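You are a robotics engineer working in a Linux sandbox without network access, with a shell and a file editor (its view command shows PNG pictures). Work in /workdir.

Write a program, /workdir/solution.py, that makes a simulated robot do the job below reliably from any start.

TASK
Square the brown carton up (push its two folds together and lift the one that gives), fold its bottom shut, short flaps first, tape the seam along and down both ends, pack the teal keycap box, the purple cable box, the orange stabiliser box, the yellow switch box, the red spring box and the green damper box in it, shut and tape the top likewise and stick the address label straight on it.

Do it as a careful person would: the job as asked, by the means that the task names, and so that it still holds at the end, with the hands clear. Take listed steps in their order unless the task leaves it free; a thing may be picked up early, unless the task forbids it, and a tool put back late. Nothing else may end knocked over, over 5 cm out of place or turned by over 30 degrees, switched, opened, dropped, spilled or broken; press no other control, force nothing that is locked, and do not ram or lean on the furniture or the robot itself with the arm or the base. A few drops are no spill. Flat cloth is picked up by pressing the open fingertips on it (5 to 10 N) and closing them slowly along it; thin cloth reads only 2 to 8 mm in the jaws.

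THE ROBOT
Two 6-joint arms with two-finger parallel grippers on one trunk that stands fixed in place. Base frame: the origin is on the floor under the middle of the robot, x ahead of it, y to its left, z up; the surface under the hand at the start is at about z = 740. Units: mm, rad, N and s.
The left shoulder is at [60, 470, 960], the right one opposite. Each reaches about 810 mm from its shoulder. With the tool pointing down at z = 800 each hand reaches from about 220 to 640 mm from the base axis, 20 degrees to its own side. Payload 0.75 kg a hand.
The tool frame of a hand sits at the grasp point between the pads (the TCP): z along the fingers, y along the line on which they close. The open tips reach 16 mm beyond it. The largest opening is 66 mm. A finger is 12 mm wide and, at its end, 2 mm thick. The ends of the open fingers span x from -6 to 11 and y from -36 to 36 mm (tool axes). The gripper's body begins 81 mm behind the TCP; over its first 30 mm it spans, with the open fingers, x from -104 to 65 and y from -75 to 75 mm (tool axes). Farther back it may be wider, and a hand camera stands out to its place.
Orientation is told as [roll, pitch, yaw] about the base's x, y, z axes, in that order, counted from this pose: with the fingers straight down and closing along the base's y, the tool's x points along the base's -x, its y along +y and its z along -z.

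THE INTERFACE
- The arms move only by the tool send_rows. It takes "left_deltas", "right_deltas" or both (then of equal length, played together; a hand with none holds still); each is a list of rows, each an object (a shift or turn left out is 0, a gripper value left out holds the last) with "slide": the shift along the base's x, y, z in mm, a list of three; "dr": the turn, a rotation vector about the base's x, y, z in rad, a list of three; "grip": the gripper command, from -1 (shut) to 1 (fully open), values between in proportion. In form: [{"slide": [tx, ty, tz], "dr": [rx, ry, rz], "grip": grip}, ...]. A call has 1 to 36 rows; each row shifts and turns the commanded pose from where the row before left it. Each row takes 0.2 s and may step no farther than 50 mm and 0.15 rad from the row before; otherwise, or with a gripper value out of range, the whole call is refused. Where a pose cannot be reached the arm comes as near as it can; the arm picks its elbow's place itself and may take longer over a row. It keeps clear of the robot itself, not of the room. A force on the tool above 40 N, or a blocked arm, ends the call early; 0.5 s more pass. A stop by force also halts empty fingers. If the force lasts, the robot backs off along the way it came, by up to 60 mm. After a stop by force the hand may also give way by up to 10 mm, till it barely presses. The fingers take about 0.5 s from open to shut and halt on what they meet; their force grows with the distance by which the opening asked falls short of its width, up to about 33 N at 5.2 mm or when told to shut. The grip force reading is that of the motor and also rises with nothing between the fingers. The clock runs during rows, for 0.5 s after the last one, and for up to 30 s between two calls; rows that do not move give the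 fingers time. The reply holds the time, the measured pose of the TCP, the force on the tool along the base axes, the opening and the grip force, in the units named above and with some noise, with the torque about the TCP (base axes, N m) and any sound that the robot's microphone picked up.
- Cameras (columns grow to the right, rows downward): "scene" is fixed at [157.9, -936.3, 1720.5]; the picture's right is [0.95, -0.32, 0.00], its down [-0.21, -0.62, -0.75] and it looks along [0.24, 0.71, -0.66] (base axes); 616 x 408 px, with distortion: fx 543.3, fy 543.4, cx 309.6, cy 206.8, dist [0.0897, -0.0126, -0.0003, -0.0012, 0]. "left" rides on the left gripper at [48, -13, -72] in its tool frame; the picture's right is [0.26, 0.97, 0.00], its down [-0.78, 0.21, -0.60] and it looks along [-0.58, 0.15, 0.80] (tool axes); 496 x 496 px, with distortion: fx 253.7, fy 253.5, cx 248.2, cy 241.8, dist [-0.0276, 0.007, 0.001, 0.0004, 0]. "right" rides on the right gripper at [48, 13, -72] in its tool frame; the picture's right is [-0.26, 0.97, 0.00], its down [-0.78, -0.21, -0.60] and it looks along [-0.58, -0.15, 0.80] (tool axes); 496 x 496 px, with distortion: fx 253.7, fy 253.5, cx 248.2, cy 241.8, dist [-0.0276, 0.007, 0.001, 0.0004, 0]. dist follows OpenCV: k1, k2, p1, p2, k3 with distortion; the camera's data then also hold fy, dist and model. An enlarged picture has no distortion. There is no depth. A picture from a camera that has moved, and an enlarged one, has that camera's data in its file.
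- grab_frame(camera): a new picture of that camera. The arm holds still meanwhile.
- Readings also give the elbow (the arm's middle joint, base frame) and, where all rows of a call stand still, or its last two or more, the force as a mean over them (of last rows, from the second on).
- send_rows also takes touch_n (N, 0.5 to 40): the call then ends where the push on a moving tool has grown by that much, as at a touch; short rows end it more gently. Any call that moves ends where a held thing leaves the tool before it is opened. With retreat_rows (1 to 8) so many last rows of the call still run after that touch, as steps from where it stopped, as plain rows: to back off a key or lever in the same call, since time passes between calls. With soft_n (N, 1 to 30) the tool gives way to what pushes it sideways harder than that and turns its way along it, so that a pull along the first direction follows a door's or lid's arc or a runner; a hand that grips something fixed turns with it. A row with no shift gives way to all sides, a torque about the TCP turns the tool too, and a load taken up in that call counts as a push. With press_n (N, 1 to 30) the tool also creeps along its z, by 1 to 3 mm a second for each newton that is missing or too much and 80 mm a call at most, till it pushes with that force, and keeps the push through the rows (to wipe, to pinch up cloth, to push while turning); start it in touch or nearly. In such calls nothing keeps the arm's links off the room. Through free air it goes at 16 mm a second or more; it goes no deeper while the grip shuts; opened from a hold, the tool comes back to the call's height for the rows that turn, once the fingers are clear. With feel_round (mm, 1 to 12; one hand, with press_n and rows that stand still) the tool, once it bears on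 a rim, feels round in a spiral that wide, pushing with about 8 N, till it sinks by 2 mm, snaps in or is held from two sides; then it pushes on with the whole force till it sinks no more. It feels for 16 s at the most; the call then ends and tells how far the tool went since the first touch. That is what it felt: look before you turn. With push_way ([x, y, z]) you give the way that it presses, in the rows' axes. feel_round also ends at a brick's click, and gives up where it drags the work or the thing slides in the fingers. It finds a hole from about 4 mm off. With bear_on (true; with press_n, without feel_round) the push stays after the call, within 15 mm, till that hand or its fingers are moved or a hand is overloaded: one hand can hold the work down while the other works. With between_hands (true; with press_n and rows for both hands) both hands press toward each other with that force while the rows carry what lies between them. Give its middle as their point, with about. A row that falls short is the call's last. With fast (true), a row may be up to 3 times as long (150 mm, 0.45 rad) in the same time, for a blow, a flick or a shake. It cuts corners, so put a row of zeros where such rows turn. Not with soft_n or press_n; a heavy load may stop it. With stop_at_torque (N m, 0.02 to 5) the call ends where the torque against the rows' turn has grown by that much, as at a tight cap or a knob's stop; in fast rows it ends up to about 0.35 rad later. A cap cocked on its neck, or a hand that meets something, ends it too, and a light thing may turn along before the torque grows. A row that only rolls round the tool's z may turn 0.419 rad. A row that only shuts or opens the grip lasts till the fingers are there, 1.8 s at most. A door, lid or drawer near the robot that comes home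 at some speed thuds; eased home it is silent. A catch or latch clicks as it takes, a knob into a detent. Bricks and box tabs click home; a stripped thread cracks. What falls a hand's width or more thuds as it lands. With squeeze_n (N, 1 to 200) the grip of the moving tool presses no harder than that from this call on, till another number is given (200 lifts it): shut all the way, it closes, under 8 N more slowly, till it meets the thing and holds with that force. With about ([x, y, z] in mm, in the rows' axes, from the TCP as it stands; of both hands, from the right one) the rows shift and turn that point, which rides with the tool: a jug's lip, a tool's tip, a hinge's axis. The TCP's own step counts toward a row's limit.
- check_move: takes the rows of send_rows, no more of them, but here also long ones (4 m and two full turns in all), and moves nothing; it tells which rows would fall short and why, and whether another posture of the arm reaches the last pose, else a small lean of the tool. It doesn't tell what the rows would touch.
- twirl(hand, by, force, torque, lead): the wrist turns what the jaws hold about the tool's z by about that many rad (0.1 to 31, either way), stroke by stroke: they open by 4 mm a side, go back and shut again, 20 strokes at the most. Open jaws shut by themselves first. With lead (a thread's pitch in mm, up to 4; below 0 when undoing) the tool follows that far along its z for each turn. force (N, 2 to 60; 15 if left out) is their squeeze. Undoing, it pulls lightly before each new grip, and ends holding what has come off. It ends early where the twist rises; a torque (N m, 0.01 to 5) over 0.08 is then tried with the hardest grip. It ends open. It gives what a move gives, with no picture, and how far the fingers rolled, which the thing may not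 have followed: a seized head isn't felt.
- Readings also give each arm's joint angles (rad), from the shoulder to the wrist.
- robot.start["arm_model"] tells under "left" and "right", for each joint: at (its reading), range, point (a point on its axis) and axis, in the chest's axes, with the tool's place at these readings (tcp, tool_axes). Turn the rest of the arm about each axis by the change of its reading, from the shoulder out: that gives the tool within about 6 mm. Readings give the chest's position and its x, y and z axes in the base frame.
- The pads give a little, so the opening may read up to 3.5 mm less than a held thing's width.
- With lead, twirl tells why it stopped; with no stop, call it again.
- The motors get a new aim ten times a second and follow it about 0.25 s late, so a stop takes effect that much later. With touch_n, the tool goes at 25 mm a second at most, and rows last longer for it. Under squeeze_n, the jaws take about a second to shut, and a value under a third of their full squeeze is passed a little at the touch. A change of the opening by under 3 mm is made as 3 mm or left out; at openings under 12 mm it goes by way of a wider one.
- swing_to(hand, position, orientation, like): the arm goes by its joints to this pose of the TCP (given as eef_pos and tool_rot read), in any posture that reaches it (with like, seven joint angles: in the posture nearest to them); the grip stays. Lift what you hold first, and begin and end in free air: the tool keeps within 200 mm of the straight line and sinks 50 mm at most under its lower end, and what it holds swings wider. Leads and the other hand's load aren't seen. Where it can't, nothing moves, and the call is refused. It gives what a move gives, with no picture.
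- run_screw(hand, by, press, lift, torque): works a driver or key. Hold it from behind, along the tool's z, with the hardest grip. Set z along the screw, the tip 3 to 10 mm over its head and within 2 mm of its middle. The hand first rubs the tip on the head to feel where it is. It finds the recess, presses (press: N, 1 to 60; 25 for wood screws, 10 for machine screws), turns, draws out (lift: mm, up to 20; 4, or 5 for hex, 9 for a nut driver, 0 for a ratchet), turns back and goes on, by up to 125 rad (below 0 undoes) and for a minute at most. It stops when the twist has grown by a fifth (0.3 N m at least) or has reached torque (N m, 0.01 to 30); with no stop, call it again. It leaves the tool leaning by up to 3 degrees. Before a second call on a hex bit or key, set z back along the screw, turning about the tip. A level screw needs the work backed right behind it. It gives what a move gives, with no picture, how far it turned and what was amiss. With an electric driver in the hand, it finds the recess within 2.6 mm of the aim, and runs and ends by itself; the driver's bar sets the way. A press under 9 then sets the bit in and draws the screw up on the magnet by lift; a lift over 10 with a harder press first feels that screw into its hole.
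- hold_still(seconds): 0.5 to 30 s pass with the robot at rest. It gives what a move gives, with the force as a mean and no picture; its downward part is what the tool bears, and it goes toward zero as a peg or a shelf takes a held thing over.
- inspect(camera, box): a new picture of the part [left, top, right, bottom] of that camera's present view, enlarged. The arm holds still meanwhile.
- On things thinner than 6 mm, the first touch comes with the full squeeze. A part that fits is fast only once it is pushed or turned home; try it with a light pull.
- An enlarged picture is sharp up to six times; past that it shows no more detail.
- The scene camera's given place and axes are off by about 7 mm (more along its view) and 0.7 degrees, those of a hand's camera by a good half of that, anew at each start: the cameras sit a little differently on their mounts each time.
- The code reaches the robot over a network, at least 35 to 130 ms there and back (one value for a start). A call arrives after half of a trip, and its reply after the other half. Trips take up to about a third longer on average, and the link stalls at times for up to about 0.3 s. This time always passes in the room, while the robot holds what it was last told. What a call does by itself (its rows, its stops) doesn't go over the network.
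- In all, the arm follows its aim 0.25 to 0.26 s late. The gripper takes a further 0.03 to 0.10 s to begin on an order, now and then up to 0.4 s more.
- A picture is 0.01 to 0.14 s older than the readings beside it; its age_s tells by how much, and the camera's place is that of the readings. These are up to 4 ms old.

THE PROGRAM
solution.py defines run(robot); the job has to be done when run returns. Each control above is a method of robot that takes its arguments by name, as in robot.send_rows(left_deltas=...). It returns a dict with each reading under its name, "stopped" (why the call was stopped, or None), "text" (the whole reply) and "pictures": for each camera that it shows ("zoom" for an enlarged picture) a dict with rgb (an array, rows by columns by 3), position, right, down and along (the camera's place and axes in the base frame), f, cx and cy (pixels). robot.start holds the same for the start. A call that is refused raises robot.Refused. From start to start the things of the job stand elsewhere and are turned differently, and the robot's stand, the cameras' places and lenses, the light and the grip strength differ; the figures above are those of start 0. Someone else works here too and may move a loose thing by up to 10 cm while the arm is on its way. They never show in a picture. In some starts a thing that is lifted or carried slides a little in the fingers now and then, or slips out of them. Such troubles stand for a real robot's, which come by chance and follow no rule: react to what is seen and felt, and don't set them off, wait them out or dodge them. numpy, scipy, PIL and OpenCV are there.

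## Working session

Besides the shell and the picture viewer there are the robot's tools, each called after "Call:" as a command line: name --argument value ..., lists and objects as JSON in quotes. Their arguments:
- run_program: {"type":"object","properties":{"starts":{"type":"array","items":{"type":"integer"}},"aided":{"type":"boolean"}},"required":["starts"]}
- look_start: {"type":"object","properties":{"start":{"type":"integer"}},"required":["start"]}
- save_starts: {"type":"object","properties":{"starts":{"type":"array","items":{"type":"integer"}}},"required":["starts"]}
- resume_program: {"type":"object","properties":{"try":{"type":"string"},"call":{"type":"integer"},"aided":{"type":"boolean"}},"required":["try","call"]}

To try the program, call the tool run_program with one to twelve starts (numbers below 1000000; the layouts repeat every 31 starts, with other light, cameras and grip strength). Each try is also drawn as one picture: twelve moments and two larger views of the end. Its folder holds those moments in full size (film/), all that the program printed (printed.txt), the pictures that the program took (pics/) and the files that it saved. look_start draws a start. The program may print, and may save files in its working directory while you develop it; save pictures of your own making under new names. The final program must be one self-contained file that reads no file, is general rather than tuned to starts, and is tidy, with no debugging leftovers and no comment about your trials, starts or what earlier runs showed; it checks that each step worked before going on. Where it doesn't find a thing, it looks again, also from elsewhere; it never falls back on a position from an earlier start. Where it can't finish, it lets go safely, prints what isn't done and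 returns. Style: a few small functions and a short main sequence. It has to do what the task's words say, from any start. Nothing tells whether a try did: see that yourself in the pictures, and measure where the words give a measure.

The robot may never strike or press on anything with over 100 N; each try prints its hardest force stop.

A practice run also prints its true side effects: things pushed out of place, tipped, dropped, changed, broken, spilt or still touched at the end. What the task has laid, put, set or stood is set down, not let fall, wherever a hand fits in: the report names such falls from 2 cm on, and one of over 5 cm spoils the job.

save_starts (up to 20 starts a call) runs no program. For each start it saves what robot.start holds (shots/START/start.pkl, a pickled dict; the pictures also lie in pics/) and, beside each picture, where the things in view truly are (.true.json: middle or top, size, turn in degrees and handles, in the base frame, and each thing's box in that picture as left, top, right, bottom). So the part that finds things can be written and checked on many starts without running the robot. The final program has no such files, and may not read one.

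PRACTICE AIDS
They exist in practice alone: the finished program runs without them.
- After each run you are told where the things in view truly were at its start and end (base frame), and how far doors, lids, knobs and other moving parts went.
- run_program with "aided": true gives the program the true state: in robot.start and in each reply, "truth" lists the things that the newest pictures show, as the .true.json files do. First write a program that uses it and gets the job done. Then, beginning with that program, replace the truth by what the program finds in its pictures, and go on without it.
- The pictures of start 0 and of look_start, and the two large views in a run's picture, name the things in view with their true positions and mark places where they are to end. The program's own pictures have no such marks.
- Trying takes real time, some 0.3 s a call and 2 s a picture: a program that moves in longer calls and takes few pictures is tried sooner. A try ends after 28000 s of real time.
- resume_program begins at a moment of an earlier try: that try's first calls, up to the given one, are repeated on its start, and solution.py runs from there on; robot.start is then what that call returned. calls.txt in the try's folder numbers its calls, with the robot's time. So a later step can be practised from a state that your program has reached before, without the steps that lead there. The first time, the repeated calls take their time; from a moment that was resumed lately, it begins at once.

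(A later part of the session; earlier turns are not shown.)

```bash
cd /workdir && sed -n 285,338p src/e_job.py; cat src/d_ways.py
```

```text
        self.standing = level(385, max(15, edge + 138), TABLE + 129, -90)
        self.taping = level(385 - 0.6 * max(0, edge + 147), max(-20, edge + 127), TABLE + 129, -22)

    def middle(self):
        """The middle of the flat carton."""
        return level(*self.carton.place) @ frame(p=(80, 0, -75))

    def clear_room(self):
        """Set aside the boxes that lie where the carton and the hands need room, or where the left hand cannot get at them."""
        left, standing = self.left, [block(PACKING, (-125, -155, -50), (125, 155, 130))]
        room = [(blend(self.middle(), self.flat, t), vec(205, 136, 50)) for t in np.linspace(0, 1, 6)] + standing
        room += [block(self.flat, (-345, -48, -50), (0, 48, 50)), block(self.flat, (self.slide - 330, -110, -50), (0, 110, 50)),
                 block(PACKING, (-40, 0, -50), (40, 245, 50))]
        for name in sorted(BOXES, key=lambda name: -self.at[name][1, 3]):
            if not any(self.grasps(left, name, self.at[name])):
                spot = apply(self.middle(), np.clip(apply(inverse(self.middle()), [380, 30, 0]), [-140, -70, 22], [140, 70, 22]))
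                self.carry(self.right, name, [level(*spot, yaw) for yaw in (45, 20, 70, 0, 90, 135)])
                self.rest(self.right)
            if distance(room, corners(self.obstacles[name])).min() < 0 or not any(self.grasps(left, name, self.at[name], more=standing)):
                self.carry(left, name, chain(*[self.free_spots(name, room, standing, leans) for leans in (LEANS[:1], LEANS[:25])]))

    def lay_ready(self):
        """Slide the flat carton to where it is to be squared up."""
        for _ in range(9):
            if self.carton.stands_at(self.flat @ frame(p=(-80, 0, 0)), 14, 5):
                return
            start = self.middle()
            turning = np.clip(heading(start[:3, :3].T @ self.flat[:3, 0]), -40, 40)
            end = level(*self.flat[:2, 3], start[2, 3], self.carton.place[3] + turning)
            self.outcomes = [self.carton.moved(end @ frame(p=(-80, 0, 75)))]
            self.perform({arm: dragging(arm, start, end) for arm in self.arms}, 15, free=True)
            self.see_carton()
        raise Failed("the flat carton does not slide into place")

    def feel_table(self, arm, T):
        """Set the shut fingertips on the table at T, and tell by how much it lies higher than thought."""
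        self.go(arm, shifted(T, 12 * UP), (T, -9 * UP), step=7)
        return apply(arm.true(), TIP + [[x, y, 0] for x in (-8.5, 8.5) for y in (-2, 2)])[:, 2].min() - TABLE

    def break_open(self):
        """Push the folds of the flat carton together and lift the one that gives."""
        left, right, F = self.left, self.right, level(*self.carton.place[:2], TABLE, self.carton.place[3]) @ frame(p=(-10, 0, 0))
        steps = [(2, 0, 55), (2, 8, 55), (12, 10, 55), (13, 22, 55), (20, 18, 55), (32, 10, 55), (50, 5, 50), (70, 4, 46), (85, 4, 43)]
        self.outcomes = [self.carton.moved(shifted(F, 83 * UP), skew=skew) for skew in (32, 60)]
        self.travel(left, [at_fold(F, 55, lift=45), at_fold(F, 55), at_fold(F, 43)], grip=-1)
        self.travel(right, [lifting(F, 2, 24, lift=45), lifting(F, 2, 24), lifting(F, 85)], grip=-1)
        felt = shifted(F, self.feel_table(right, lifting(F, 2, 24)[0]) * UP)
        self.together({left: [at_fold(F, 55, lift=3), *[at_fold(F, dip, 0, push) for _, push, dip in steps]],
                       right: [lifting(felt, 2, 24), *[lifting(felt, skew, 0, push) for skew, push, _ in steps]]}, 7)
        self.wait(3)
        self.go(right, *[lifting(felt, skew, 0, 2) for skew in (75, 60)], lifting(felt, 45, 15), lifting(felt, 32, 30), free=True)
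        self.go(left, at_fold(F, 50, -15, lift=5), at_fold(F, 55, -30, lift=60), free=True)

    def bend_over(self):
from c_things import *


# ---------------------------------------------------------------- ways for the hands: lists of poses, some with a push

LEANS = sorted(product(range(-48, 49, 12), range(-32, 33, 8)), key=lambda lean: lean[0] ** 2 + 2 * lean[1] ** 2)          # pitch and sideways
SLOTS = {"teal": (63, 28, 0, 0, 30), "purple": (63, -28, 0, 0, 30), "orange": (-14, 0, 0, 90, 0),          # x, y, height and yaw in the
         "yellow": (58, 28, 36, 0, 14), "red": (58, -28, 36, 0, 14), "green": (0, 0, 36, 90, 0)}          # carton; grasp off the middle
GUN_GRASP, *STEEP_GRASPS = (frame(pointing(0, dip, 180), (-45, -17, -1)) for dip in (41, 58, 54, 63))
LABEL_GRASP = tip_at((-38, -10, 0), pointing(40, 0, 90))
PEELING = frame(rot_y(np.radians(30)), (-25, 0, 0)) @ frame(p=(25, 0, 0)) @ LABEL_GRASP          # the label's end gets bent upward


def looks(arm, point, distance, steeper):
    """Poses from which the hand's camera sees a point, a little above the middle of its picture."""
    bearing = heading(point - arm.shoulder)
    return [frame(R @ about([1, 0, 0], -12), point - distance * R[:, 2]) @ inverse(arm.eye)
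            for steep, swing in ((52, 0), (52, -25), (65, 0), (52, 25), (40, 0), (80, 0))
            for R in (pointing(bearing + swing * arm.sign, steep + steeper, roll) for roll in (-90, 90))]


def box_grasps(pitch, side, off=0):
    """Tool poses on a box, from either end, the camera toward its longer part."""
    return [frame(about(UP, yaw) @ about([1, 0, 0], side)) @ frame(pointing(0, 90 - pitch, 180), (-off, 0, 13 + abs(side) / 10)) for yaw in (0, 180)]


def clear_of(name, T, distance):
    """The pose of a hand on its way to the grasp T, or from it."""
    return shifted(T, distance * UP) if name == "gun" else backed(T, distance)


def either_way(spot):
    return [spot, spot @ level(0, 0, 0, 180)]


def lowering(spot):
    """The way of a thing down on a spot."""
    return [shifted(spot, lift * UP) for lift in (85, 22, 0)]


def righting(G, home, dip, roll):
    """Take the tape gun that stands on its edge by the handle, and lean it over its place till it settles on its plate."""
    def at(lean, lift):
        return shifted(G, (home - G)[:3, 3] * [1, 1, 0] * (lean > 0)) @ frame(about([1, 0, 0], -lean) @ pointing(0, dip, roll), (-55, 0, lift - 19))

    return [backed(at(0, 0), 90), at(0, 0), at(0, 70), at(55, 70), at(55, 24), backed(at(55, 24), 60), backed(at(30, 70), 80)]


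def dragging(arm, start, end):
    """Press on the flat carton and slide it from one pose of its middle to another."""
    spot = blend(start, end, 0.5)[:3, :3].T @ [0, -105 * arm.sign, 0] + 3 * UP
    R = pointing(heading(apply(start, spot) - arm.shoulder), 65)
    tips = [tip_at(apply(blend(start, end, t), spot), R) for t in np.linspace(0, 1, 6)]
    return [shifted(tips[0], 50 * UP), shifted(tips[0], 8 * UP), *[(T, -9 * UP) for T in tips], tips[-1], shifted(tips[-1], 50 * UP)]


def at_fold(F, dip, slide=0, push=0, lift=0):
    """The left fingertips against the fold that stays on the table. F lies under the middle of the lowest wall."""
    return F @ tip_at((slide - 117, 0, 1 + lift), pointing(0, dip, -90)), F[:3, :3] @ [push, 0, -4 * (push > 0) * (lift == 0)]


def rising_fold(skew, slide, push):
    """The place of the fold that gives, and a push from it toward the other fold."""
    fold = vec(115 + 160 * np.cos(np.radians(skew)), 0, 3 + 160 * np.sin(np.radians(skew)))
    return fold + [slide, 0, 0], push * unit(vec(-115, 0, 3) - fold)


def lifting(F, skew, slide=0, push=0, lift=0):
    """The shut right fingertips against the fold that gives."""
    fold, force = rising_fold(skew, slide + 3, push)
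    return F @ tip_at(fold + (lift - 5) * UP, pointing(180, np.interp(skew, [12, 70], [72, 52]), 90)), F[:3, :3] @ force


def cradling(F, skew, dip, slide=0, push=0, lift=0, down=0):
    """The right hand, 50 mm open, round the fold that has risen."""
    (fold, force), (t, d) = rising_fold(skew, slide + 3, push), np.radians([skew, dip])
    upper = fold + [-50 * (np.sin(d) + np.cos(d) / np.tan(max(t, d))), 0, 3 + lift]
    return F @ tip_at(upper, pointing(180, dip, 90), TIP + [0, 25, 0]), F[:3, :3] @ force - down * UP


def pinching(arm, B):
    """Fingers round the flap of the left wall, leaning toward the hand's own end of it."""
    return B @ frame(pointing(90 + 90 * arm.sign, 56), (35 * arm.sign, 81.5, 113))


def on_flap(B, side, angle, point, R, push=0):
    """The fingertips at a point of a flap (along it, inward, out from its hinge), turned by R in the axes of its wall."""
    W = wall(B, side)
    hinge = flap(W, side, angle)
    return tip_at(apply(hinge, point), W[:3, :3] @ R), push * hinge[:3, 1]


def tucking(arm, B, roll):
    """Fold the short flap at the hand's own end deep into the carton, so that it springs back to level only."""
    def at(angle, off=6, push=1.0):
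        radius, dip = (np.interp(angle, [0, 45, 90, 152], values) for values in ([62, 55, 44, 34], [28, 32, 52, 82]))
        return on_flap(B, FAR if arm.sign > 0 else NEAR, angle, (0, -off, radius), pointing(90, dip, roll), push * 270 / radius)

    way = [at(0, 35, 0), at(0, 10, 0), *[at(angle) for angle in (10, 25, 45, 60, 75, 90, 110, 130, 152)]]
    return way, [at(angle, 10, 0) for angle in (125, 100, 75)] + [shifted(at(75)[0], 80 * UP)]


def holding_down(B):
    """Fold the far flap with the side of the right fingers and press it on the boxes under it; as many poses as in tucking."""
    def at(angle, off=8, push=0, down=0):
        radius, along, dip = (np.interp(angle, [0, 45, 98], values) for values in ([62, 55, 50], [0, -10, -30], [58, 62, 74]))
        T, force = on_flap(B, FAR, angle, (along, -off, radius), pointing(0, dip, 180), push)
        return T, force - down * UP

    way = [at(0, 35), at(0, 12), *[at(angle, 8, 4.5) for angle in (15, 30, 45, 60, 75, 90)], *[at(98, 3, 0, 16)] * 3]
    return [shifted(way[0][0], 50 * UP)] + way


def spreading(arm, B):
    """Bend the long flap on the hand's own side outward."""
    def at(angle, inward=4, radius=55, push=0):
        R = pointing(90, np.interp(-angle, [0, 90], [55, 75]), 90 * arm.sign)
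        return on_flap(B, RIGHT if arm.sign > 0 else LEFT, angle, (0, inward, radius), R, push)

    way = [at(0, 35, 120), at(0, 35), at(0, 8), *[at(angle, push=-4.5) for angle in range(-20, -101, -20)]]
    return way, [at(-75, 8), at(-55, 15), shifted(at(-55, 15)[0], 70 * UP)]


def closing(arm, carton):
    """Fold the long flap on the hand's own side down on the short ones."""
    def at(angle, off=7, push=0):
        R = pointing(90, np.interp(angle, [-30, 30, 90], [18, 25, 30]))
        return on_flap(carton.pose(), side, angle, (0, -off, 58), R, push)

    side = RIGHT if arm.sign > 0 else LEFT
    start = carton.flaps[side]
    first = at(start, 25)[0]
    way = [backed(first, 45), first, *[at(angle, 7, 4.5) for angle in np.linspace(start + 8, 78, 8)], at(90, 5, 13 if carton.under else 6)]
    return way, [at(65, 12), at(40, 25), backed(at(40, 25)[0], 50)]


def clamping(arm, start, end, over):
    """Clamp the carton between the open hands and carry it from start to end, turning it over on the way if asked to."""
    def at(axis, dip, half_turns=0.0, off=0, push=13, down=0):
        T = axis @ frame(rot_y(np.pi * half_turns)) @ tip_at((0, -arm.sign * (83 + off), 0), pointing(90 * arm.sign, dip, 180))
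        return T, arm.sign * push * axis[:3, 1] - down * UP

    first, last, high = shifted(start, (15 - 30 * over) * UP), shifted(end, 15 * UP), level(420, 0, TABLE + 185, -8)
    dip, turned = (14, 0) if over else (-14, 1)
    way = [at(shifted(first, 50 * UP), dip, turned, 45, 0), at(first, dip, turned, 14, 0), at(first, dip, turned),
           at(shifted(first, 18 * UP), 0.85 * dip, turned)]
    if over:
        way += [at(blend(first, high, 0.7), 4), *[at(high, 0, t) for t in np.linspace(0, 1, 13)], at(blend(last, high, 0.6), -4, 1)]
    return way + [at(shifted(last, 18 * UP), -14, 1)], [at(last, -14, 1, down=1), at(last, -14, 1, 14, 0), at(shifted(last, 60 * UP), -14, 1, 45, 0)]


def stowing(arm, B, name):
    """The ways of a box into its slot, from either end of it; where the arm would be too short, the box leans toward it."""
    def at(short, aside, lift, end):
        box = B @ level(x - short, y + aside, height - 25 + lift, yaw + end)
        lean = np.clip((arm.stretch(box @ arm.hold) - 578) / 210, 0, 0.3)
        return frame(turn(lean * unit(np.cross(UP, arm.shoulder - box[:3, 3]))) @ box[:3, :3], box[:3, 3])

    x, y, height, yaw, off = SLOTS[name]
    short = 8 if x > 60 else 0
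    steps = ((short, max(0, 25 - y), 160 - height), (short, 0, 105 - height), (short, 0, 12), (0, 0, 0))
    return [[at(*step, end) for step in steps] for end in ((0,) if off else (0, 180))]


def rolling(B, x, z, lean):
    """The pose of the tape gun with its roller at this place over the seam and its handle leaning toward the near end."""
    return B @ frame(rot_z(-np.pi / 2) @ about([1, 0, 0], lean) @ rot_y(np.pi / 2), (x, 0, z)) @ inverse(ROLLER)


def straddling(B):
    """The open left fingers press both long flaps down at the near end, and later leave to the side."""
    way = [(B @ tip_at((-70, y, z), pointing(0, 45, 180)), -down * UP)
           for y, z, down in ((0, 130, 0), (0, 75, 2), (0, 53, 8), (0, 53, 14), (0, 75, 0), (80, 85, 0), (150, 120, 0))]
    return way[:4], way[4:]


def steadying(B):
    """The shut left fingers press on the shut carton beside the seam, and later leave."""
    way = [(B @ tip_at((-10, y, z), pointing(-75, 40)), -down * UP) for y, z, down in ((150, 130, 0), (65, 70, 0), (62, 51, 3), (62, 51, 18))]
    return way, way[2::-1]


def laying(B, rise, lift=0):
    """The pose of the held end of the label, when its free end lies on the right half of the top and rises by this angle."""
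    return B @ frame(rot_y(np.radians(rise)), (79, -38, 52 + lift)) @ frame(rot_y(np.radians(31 - rise)), (-76, 0, 0)) @ frame(p=(19, 0, 0))


def dabbing(B, x, y):
    """The shut left fingers press on the top."""
    return [(B @ tip_at((x, y, z), pointing(-100, 62, -90)), -down * UP) for z, down in ((68, 0), (54, 8), (54, 8), (68, 0))]
```

```bash
cd /workdir && for r in 107_start337 107_start340; do ls runs/$r; cat runs/$r/printed.txt; tail -25 runs/$r/calls.txt | cut -c1-200; ls runs/$r/pics | tail -12; done
```

```text
calls.txt
film
film.png
pics
printed.txt
solution.py
Mishap: stopped in row 9 (left hand): the held thing left the tool
Mishap: the left hand finds no place to look from
Mishap: the left hand finds no place to look from
Mishap: the left hand finds no place to look from
Mishap: the left hand finds no place to look from
Mishap: the left hand finds no place to look from
Mishap: the left hand finds no place to look from
Not done: pack the red box, pack the green box, shut the top, tape the top, put the tape gun back, stick the label on, smooth it down
259 634.8 s send_rows
260 634.9 s grab_frame
261 636.0 s send_rows
262 636.1 s grab_frame
263 642.1 s send_rows
264 642.2 s grab_frame
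265 648.7 s send_rows
266 648.8 s grab_frame
267 649.9 s send_rows
268 650.0 s grab_frame
269 656.0 s send_rows
270 656.0 s grab_frame
271 662.5 s send_rows
272 662.6 s grab_frame
273 663.7 s send_rows
274 663.8 s grab_frame
275 669.8 s send_rows
276 669.8 s grab_frame
277 676.1 s send_rows
278 676.2 s grab_frame
279 677.4 s send_rows
280 677.5 s grab_frame
281 683.4 s send_rows
282 683.5 s grab_frame
283 684.8 s send_rows
317_left.json
317_left.png
319_right.json
319_right.png
321_left.json
321_left.png
323_left.json
323_left.png
325_right.json
325_right.png
327_left.json
327_left.png
calls.txt
film
film.png
pics
printed.txt
solution.py
Mishap: the purple thing is gone
Mishap: the left hand finds no place to look from
Mishap: the left hand finds no place to look from
Mishap: the left hand finds no place to look from
Mishap: the left hand finds no place to look from
Mishap: the left hand finds no place to look from
Mishap: the left hand finds no place to look from
Not done: pack the purple box, pack the orange box, pack the yellow box, pack the red box, pack the green box, shut the top, tape the top, put the tape gun back, stick the label on, smooth it down
243 618.4 s send_rows
244 618.5 s grab_frame
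245 619.8 s send_rows
246 619.9 s grab_frame
247 626.0 s send_rows
248 626.1 s grab_frame
249 632.8 s send_rows
250 632.9 s grab_frame
251 634.2 s send_rows
252 634.3 s grab_frame
253 640.4 s send_rows
254 640.5 s grab_frame
255 647.3 s send_rows
256 647.5 s grab_frame
257 648.7 s send_rows
258 648.8 s grab_frame
259 654.9 s send_rows
260 655.0 s grab_frame
261 661.5 s send_rows
262 661.7 s grab_frame
263 662.9 s send_rows
264 663.0 s grab_frame
265 669.3 s send_rows
266 669.4 s grab_frame
267 670.9 s send_rows
301_left.json
301_left.png
303_right.json
303_right.png
305_left.json
305_left.png
307_left.json
307_left.png
309_right.json
309_right.png
311_left.json
311_left.png
```

```bash
cd /workdir && cat src/a_core.py
```

```text
import re
from contextlib import suppress
from itertools import chain, combinations, product
from typing import NamedTuple

import cv2
import numpy as np
from scipy.spatial.transform import Rotation

TABLE = 740.0
UP = np.array([0.0, 0.0, 1.0])
TIP = np.array([2.5, 0.0, 16.0])          # middle of the shut fingertips, tool axes
LIMITS = np.array([[-3.05, 3.05], [-1.81, 1.22], [0.04, 3.10], [-3.05, 3.05], [-1.83, 2.19], [-3.05, 3.05]])
LEEWAY = np.array([0, 0, 0, 0, 0, 0.17])          # a hand that falls this short in its roll still does its work
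STIFFNESS = np.array([157.0, 280, 400, 76, 170, 40]) * 1000          # N mm a radian
LIMP = np.array([0, 3.0, 1.85, 8.3, 4.6, 0]) / 1e6                   # radians of sag for each N mm of the arm's weight
UPPER_ARM, FOREARM, HAND = np.array([59.55, 0.0, 300.0]), 300.0, 199.8
SHELF = ((255, 785), (130, 850))          # how far ahead and how high the robot's own frame reaches
HULL = np.array([[2, y, z] for y in (-38, 0, 38) for z in (16, -35)] + [[x, y, z] for x in (-29, 29) for y in (-78, 78) for z in (-81, -110)]
                + [[x, y, z] for x in (-104, 0, 65) for y in (-35, 35) for z in (-81, -140)], float)     # outline of a hand


class Failed(Exception):
    """A step that did not work."""


class Short(Failed):
    """An arm that could not follow its rows."""


# ---------------------------------------------------------------- geometry

def vec(*values):
    return np.array(values, float)


def unit(v):
    return np.asarray(v, float) / np.linalg.norm(v)


def turn(v):
    return cv2.Rodrigues(np.asarray(v, float).reshape(3, 1))[0]


def turn_of(R):
    return Rotation.from_matrix(R).as_rotvec()


def about(axis, degrees):
    return turn(unit(axis) * np.radians(degrees))


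def rot_y(a):
    c, s = np.cos(a), np.sin(a)
    return np.array([[c, 0, s], [0, 1, 0], [-s, 0, c]])


def rot_z(a):
    c, s = np.cos(a), np.sin(a)
    return np.array([[c, -s, 0], [s, c, 0], [0, 0, 1]])


def frame(R=np.eye(3), p=(0, 0, 0)):
    T = np.eye(4)
    T[:3, :3], T[:3, 3] = R, p
    return T


def inverse(T):
    return frame(T[:3, :3].T, -T[:3, :3].T @ T[:3, 3])


def apply(T, points):
    return np.asarray(points, float) @ T[:3, :3].T + T[:3, 3]


def shifted(T, v):
    return frame(T[:3, :3], T[:3, 3] + v)


def backed(T, distance):
    """The pose of a tool drawn back along its fingers."""
    return shifted(T, -distance * T[:3, 2])


def nudge(v):
    """The frame that six numbers stand for: a turn and a shift."""
    return frame(turn(v[:3]), v[3:6])


def level(x, y, z, yaw):
    return frame(rot_z(np.radians(yaw)), [x, y, z])


def heading(v):
    return np.degrees(np.arctan2(v[1], v[0]))


def alike(A, B, mm, degrees):
    """Whether two poses differ by less than this, seen from above."""
    return np.linalg.norm(A[:2, 3] - B[:2, 3]) < mm and A[:3, 0] @ B[:3, 0] > np.cos(np.radians(degrees))


def blend(A, B, t):
    return frame(turn(t * turn_of(B[:3, :3] @ A[:3, :3].T)) @ A[:3, :3], A[:3, 3] + t * (B[:3, 3] - A[:3, 3]))


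def pointing(azimuth, dip, roll=0.0):
    """Tool axes: fingers toward azimuth, dip degrees below level; at roll 0 they close level, camera underneath."""
    return rot_z(np.radians(azimuth)) @ rot_y(np.radians(90 + dip)) @ rot_z(np.radians(roll))


def tip_at(point, R, offset=TIP):
    return frame(R, np.asarray(point, float) - R @ offset)


def resample(knots, shares):
    """States at these shares of the way along a list of states."""
    return np.array([np.interp(shares, np.linspace(0, 1, len(knots)), column) for column in np.array(knots).T]).T


def camera_frame(picture):
    R = np.array([picture["right"], picture["down"], picture["along"]]).T
    return frame(Rotation.from_matrix(R).as_matrix(), picture["position"])


# ---------------------------------------------------------------- the arms

class Arm:
    """One arm: its kinematics, how they err, and where it was last told to be."""

    def __init__(self, side, reading):
        self.side, self.sign = side, -1 if side == "left" else 1
        self.shoulder = vec(60, -470 * self.sign, 960)
        self.offsets, self.base, self.mount = np.zeros(6), np.eye(4), np.eye(4)          # errors of the joints, the foot and the camera
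        self.lag, self.white = np.zeros(6), None
        self.carry()
        self.read(reading)
        self.eye = inverse(self.told) @ camera_frame(reading["pictures"][side])
        self.anchor()

    def carry(self, name=None, hold=np.eye(4), points=np.zeros((0, 3)), weight=0.0, centre=TIP, point=TIP):
        """Note what the hand holds and the tool's pose on it; on the thing: its outline, its centre and where it pushes."""
        self.holds, self.hold, self.weight = name, hold, weight
        self.load, self.centre, self.point = (apply(inverse(hold), p) for p in (points, centre, point))

    def read(self, reading):
        self.q = np.array(reading[self.side + "_joint angles"])[[0, 1, 3, 4, 5, 6]]
        R = Rotation.from_euler("xyz", reading[self.side + "_tool_rot"]).as_matrix() @ np.diag([-1.0, 1, -1])
        self.told = frame(R, reading[self.side + "_eef_pos"])
        self.force = np.array(reading[self.side + "_contact_force"])
        self.gap = reading[self.side + "_finger_gap"]

    def anchor(self):
        """Take the present place as the one that was asked for; only right while nothing is pressed on."""
        self.goal, self.push, self.rise = self.q.copy(), np.zeros(3), 0
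        self.sent = self.q + self.give(self.q, self.push)[0]
        self.aim = self.forward(self.sent + self.lag)

    def chain(self, q):
        """The joints' axes, a point on each, and the tool's pose."""
        waist = rot_z(self.sign * q[0])
        upper = waist @ rot_y(q[1])
        fore = upper @ rot_y(q[2]) @ rot_z(self.sign * q[3])
        hand = fore @ rot_y(q[4]) @ rot_z(self.sign * q[5])
        elbow = self.shoulder + upper @ UPPER_ARM
        wrist = elbow + FOREARM * fore[:, 2]
        axes = np.array([self.sign * UP, waist[:, 1], waist[:, 1], self.sign * fore[:, 2], fore[:, 1], self.sign * hand[:, 2]])
        return axes, np.array([self.shoulder, self.shoulder, elbow, wrist, wrist, wrist]), frame(hand, wrist + HAND * hand[:, 2])

    def forward(self, q):
        return self.chain(q)[2]

    def torques(self, q, push):
        """What the joints must give to bear the arm itself, and to bear its load and push with this force."""
        axes, pivots, T = self.chain(q)
        places = np.array([pivots[2], pivots[3], T[:3, 3], apply(T, self.centre), apply(T, self.point)])
        forces = np.r_[np.outer([8.2, 9.5, 4.4, self.weight], UP), [push]]
        each = np.einsum("jk,ijk->ij", axes, np.cross(places[:, None] - pivots, forces[:, None]))
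        each[0, 2:] = 0
        return each[:3].sum(axis=0), each[3:].sum(axis=0)

    def solutions(self, T):
        """Joint angles for a pose, with the wrist bent either way."""
        d = T[:3, 3] - HAND * T[:3, 2] - self.shoulder
        upper, crank = np.linalg.norm(UPPER_ARM), np.arctan2(UPPER_ARM[0], UPPER_ARM[2])
        c = (d @ d - upper ** 2 - FOREARM ** 2) / (2 * upper * FOREARM)
        if abs(c) > 0.995:
            return []
        bend, waist = np.arccos(c), np.arctan2(d[1], d[0])
        lean = np.arctan2(np.hypot(d[0], d[1]), d[2]) - np.arctan2(FOREARM * np.sin(bend), upper + FOREARM * c)
        M = (rot_z(waist) @ rot_y(lean + bend)).T @ T[:3, :3]
        return [vec(self.sign * waist, lean - crank, bend + crank, self.sign * np.arctan2(f * M[1, 2], f * M[0, 2]),
                    f * np.arccos(np.clip(M[2, 2], -1, 1)), self.sign * np.arctan2(f * M[2, 1], -f * M[2, 0]))
                for f in (1, -1)]

    def true(self, q=None):
        return self.base @ self.forward((self.q if q is None else q) + self.offsets)

    def postures(self, T, near=None):
        """Readings at which the tool truly is at T: all there are, or only the one that follows on near."""
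        found = [q - self.offsets for q in self.solutions(inverse(self.base) @ T)]
        if near is not None and found:
            for q in found:
                q[[3, 5]] += 2 * np.pi * np.round((near - q)[[3, 5]] / (2 * np.pi))
            found = [min(found, key=lambda q: np.abs(q - near).sum())]
        return [q for q in found if (q > LIMITS[:, 0] - LEEWAY).all() and (q < LIMITS[:, 1] + LEEWAY).all()]

    def stretch(self, T):
        """How far the wrist is from the shoulder in this pose."""
        return np.linalg.norm(backed(T, HAND)[:3, 3] - self.shoulder)

    def eased(self, T):
        """The pose, leaning a little toward the shoulder if the arm would else be too short for it."""
        pivot, wrist = apply(T, self.point), backed(T, HAND)[:3, 3]
        axis = np.cross(wrist - pivot, unit(self.shoulder - wrist))
        lean = np.clip((self.stretch(T) - 593) / np.linalg.norm(axis), 0, 0.3)
        return frame(turn(lean * unit(axis)), pivot) @ shifted(T, -pivot)

    def outline(self, q):
        """Points on the hand, on what it holds and round the forearm."""
        _, pivots, T = self.chain(q + self.offsets)
        forearm = np.linspace(pivots[3], pivots[2], 4)[:, None] + 35 * np.r_[np.eye(3), -np.eye(3)]
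        return apply(self.base, np.r_[apply(T, np.r_[HULL, self.load]), forearm.reshape(-1, 3)])

    def give(self, q, push):
        """How far the soft joints yield to weight and push, and how far each trails its command by friction."""
        own, other = self.torques(q, push)
        return LIMP * own + other / STIFFNESS, vec(2.6, 8.5 + 0.0015 * abs(own[1] + other[1]), 5.5, 3, 5, 1.6) / 1000

    def row(self, state):
        """The row that brings the joints to state[:6] and the push to state[6:], with their trailing made up for."""
        self.goal, self.push = state[:6], state[6:]
        extra, limit = self.give(self.goal, self.push)
        q = self.goal + extra
        self.lag = np.clip(self.lag + 10 * (q - self.sent), -limit, limit)
        aim, last = shifted(self.forward(np.clip(q + self.lag, *LIMITS.T)), self.rise * UP), self.aim
        slide, dr = aim[:3, 3] - last[:3, 3], turn_of(aim[:3, :3] @ last[:3, :3].T)
        slide, dr = slide * min(1, 49 / max(np.linalg.norm(slide), 1e-9)), dr * min(1, 0.148 / max(np.linalg.norm(dr), 1e-9))
        self.sent, self.aim = q, frame(turn(dr) @ last[:3, :3], last[:3, 3] + slide)
        return {"slide": slide.tolist(), "dr": dr.tolist()}

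    def line(self, poses, step=20.0, start=None):
        """States along straight lines through the poses, one for each row. A pose may come as (pose, push)."""
        state = np.r_[self.goal, self.push] if start is None else start
        q, pushed, path = state[:6], state[6:], []
        last = self.true(q)
        for pose in poses:
            T, push = (pose[0], np.asarray(pose[1], float)) if isinstance(pose, tuple) else (pose, np.zeros(3))
            n = int(max(np.linalg.norm(T[:3, 3] - last[:3, 3]) / step, np.linalg.norm(push - pushed) / step,
                        np.linalg.norm(turn_of(T[:3, :3] @ last[:3, :3].T)) / min(0.11, step / 150))) + 1
            for t in np.arange(1, n + 1) / n:
                found = self.postures(self.eased(blend(last, T, t)), q)
                if not found:
                    raise Failed(f"the {self.side} arm cannot reach {np.round(T[:3, 3])}")
                q = found[0]
                path.append(np.r_[q, pushed + t * (push - pushed)])
            last, pushed = T, push
        return path

    def best(self, *ways):
        """Of several ways through poses, the one that suits the arm best: its number and the posture to begin it in."""
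        options = []
        ways = [[pose[0] if isinstance(pose, tuple) else pose for pose in poses] for poses in ways]
        for number, poses in enumerate(ways):
            for q in self.postures(self.eased(poses[0])):
                try:
                    path = np.array([q] + [state[:6] for state in self.line(poses, 25, np.r_[q, 0, 0, 0])])
                except Failed:
                    continue
                slack = np.minimum(path - LIMITS[:, 0], LIMITS[:, 1] - path).min()
                cost = 6 * np.abs(np.diff(path, axis=0)).max() + 8 * max(0, 0.25 - slack) + 0.1 * np.abs(q - self.goal).sum()
                options.append((cost + 0.3 * number / len(ways), number, q))
        if not options:
            raise Failed(f"the {self.side} arm cannot reach {np.round(ways[0][-1][:3, 3])}")
        return min(options, key=lambda option: option[0])[1:]

    def sweep(self, *postures):
        """States on the way through postures, each joint turning evenly. The others wait while the wrist is nearly straight."""
        path, knots = [], [self.goal]
        for b in [np.r_[q[:4], np.copysign(max(abs(q[4]), 0.3), q[4]), q[5]] for q in postures[:-1]] + [postures[-1]]:
            a = knots[-1]
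            if a[4] * b[4] < 0 or abs(a[4]) < 0.2:
                straight = a + (a[4] / (a[4] - b[4]) if a[4] * b[4] < 0 else 0) * (b - a)
                knots += [np.r_[straight[:4], np.clip(q[4], -0.3, 0.3), straight[5]] for q in (a, b)]
            knots.append(b)
        for a, b in zip(knots, knots[1:]):
            poses = [self.forward(q) for q in np.linspace(a, b, 9)]
            pace = max(max(np.linalg.norm(A[:3, 3] - B[:3, 3]) / 36, np.linalg.norm(turn_of(A[:3, :3] @ B[:3, :3].T)) / 0.12)
                       for A, B in zip(poses, poses[1:]))
            n = int(max(8 * pace, np.abs(b - a).max() / 0.14)) + 1
            path += [np.r_[q, 0, 0, 0] for q in np.linspace(a, b, n + 1)[1:]]
        return path


class Rig:
    """The robot with its two arms."""

    def __init__(self, robot):
        self.robot = robot
        self.left, self.right = Arm("left", robot.start), Arm("right", robot.start)
        self.arms = (self.left, self.right)
        self.reply, self.obstacles, self.sounds = robot.start, {}, ""

    def send(self, rows, **options):
        self.reply = self.robot.send_rows(**{arm.side + "_deltas": r for arm, r in rows.items()}, **options)
        for arm in self.arms:
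            arm.read(self.reply)
        self.sounds += " ".join(line for line in self.reply["text"].splitlines() if line.startswith("heard"))
        if self.reply["stopped"]:
            for arm in rows:
                arm.anchor()
                arm.aim = arm.told
            raise Failed(self.reply["stopped"].split(";")[0])

    def play(self, paths, grips=None, free=False):
        """Play joint paths together, the shorter one slowed down. An arm that meets the trunk goes on a little higher."""
        n = max(map(len, paths.values()))
        times = np.r_[np.arange(1, n), n - 0.4, n - 0.1, n] / n          # easing off keeps the soft joints from overshooting
        paths = {arm: resample([np.r_[arm.goal, arm.push], *path], times) for arm, path in paths.items()}
        done = 0
        while done < len(times):
            before = {arm: (arm.sent, arm.lag, arm.aim) for arm in paths}
            rows = {arm: [arm.row(state) for state in path[done:done + 36]] for arm, path in paths.items()}
            for arm, grip in (grips or {}).items():
                if grip is not None:
                    rows[arm][0]["grip"] = grip
            self.send(rows)
            short = re.search(r"(left|right) hand out of reach.*?row (\d+)", self.reply["text"])
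            for arm in paths if short else ():
                arm.sent, arm.lag, arm.aim = before[arm]
                for state in paths[arm][done:done + int(short[2]) - (arm.side == short[1])]:
                    arm.row(state)
                arm.rise += 5 * (arm.side == short[1])
            if short and max(arm.rise for arm in paths) > 30 * ("robot's body" in self.reply["text"]):
                for arm in paths:
                    arm.anchor()
                raise Short(f"the {short[1]} arm falls short")
            done += int(short[2]) - 1 if short else 36
        if free:
            for arm in paths:
                arm.anchor()

    def together(self, ways, step=15.0, free=False, grips=None):
        """Move the arms through their poses in step with each other."""
        paths = {arm: [np.r_[arm.goal, arm.push]] for arm in ways}
        for poses in zip(*ways.values()):
            parts = {arm: [paths[arm][-1]] + arm.line([pose], step, paths[arm][-1]) for arm, pose in zip(ways, poses)}
            shares = np.linspace(0, 1, max(map(len, parts.values())))[1:]
            for arm, part in parts.items():
                paths[arm].extend(resample(part, shares))
        self.play({arm: path[1:] for arm, path in paths.items()}, grips, free)

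    def go(self, arm, *poses, step=15.0, free=False, grip=None):
        self.together({arm: poses}, step, free, {arm: grip})

    def clearance(self, arm, q):
        """How far the arm in this posture keeps from the table, the things on it, the trunk and the other arm."""
        points, other = arm.outline(q), self.arms[arm is self.left]
        gaps = [points[:, 2].min() - TABLE, *[np.maximum(points[:, 0] - x, points[:, 2] - z).min() for x, z in SHELF],
                np.linalg.norm(points[:, None] - other.outline(other.goal), axis=2).min() - 45]
        return min(gaps + [(np.abs(apply(inverse(T), points)) - half).max(axis=1).min() for T, half in self.things()])

    def things(self, but=None):
        """The blocks that everything on the table takes up."""
        return [bulk for name, blocks in self.obstacles.items() if name != but for bulk in blocks]

    def way(self, arm, q):
        """A path to the posture q that keeps clear of everything, if need be by way of raised postures."""
        a = arm.goal

        def raised(p, share, waist=None):
            return np.r_[p[0] if waist is None else waist, p[1:3] + share * (vec(-0.45, 1.85) - p[1:3]), p[3:]]

        def hoisted(p, share):
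            return (arm.postures(shifted(arm.true(p), 330 * share * UP), p) or [p])[0]

        detours = [()] + [[lift(p, share) for p in vias] for share in (0.25, 0.5, 1.0) for lift in (raised, hoisted)
                          for vias in (((a + q) / 2,), (q,), (a,), (a, q))]
        detours.append((raised(a, 1), raised(a, 1, 0.2), raised(q, 1, 0.2), raised(q, 1)))
        ends, best = [self.clearance(arm, p) for p in (a, q)], (-np.inf, None)
        for vias in detours:
            path = arm.sweep(*vias, q)
            spare = min(self.clearance(arm, state[:6]) - min(35, ends[0] - 4 + 4 * i, ends[1] - 4 + 4 * (len(path) - i - 1))
                        for i, state in enumerate(path))
            best = max(best, (spare, path), key=lambda option: option[0])
            if spare >= 0:
                break
        if best[0] < -25:
            raise Failed(f"the {arm.side} arm finds no clear way")
        return best[1]

    def travel(self, arm, *ways, grip=None):
        """Go through free air to the beginning of the best of these ways, and tell which that is."""
        number, q = arm.best(*ways)
        for _ in range(3):
            with suppress(Short):
                self.play({arm: self.way(arm, q)}, {arm: grip}, free=True)
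            if np.abs(arm.q - q).max() < 0.35:
                return number
        raise Failed(f"the {arm.side} arm did not get to its place")

    def settle(self, arm, T):
        """Take up what is left of the way to T, in free air."""
        arm.anchor()
        self.go(arm, T, free=True)

    def grip(self, arm, value, squeeze=200):
        self.send({arm: [{"grip": value}]}, squeeze_n=squeeze)
        return arm.gap
```

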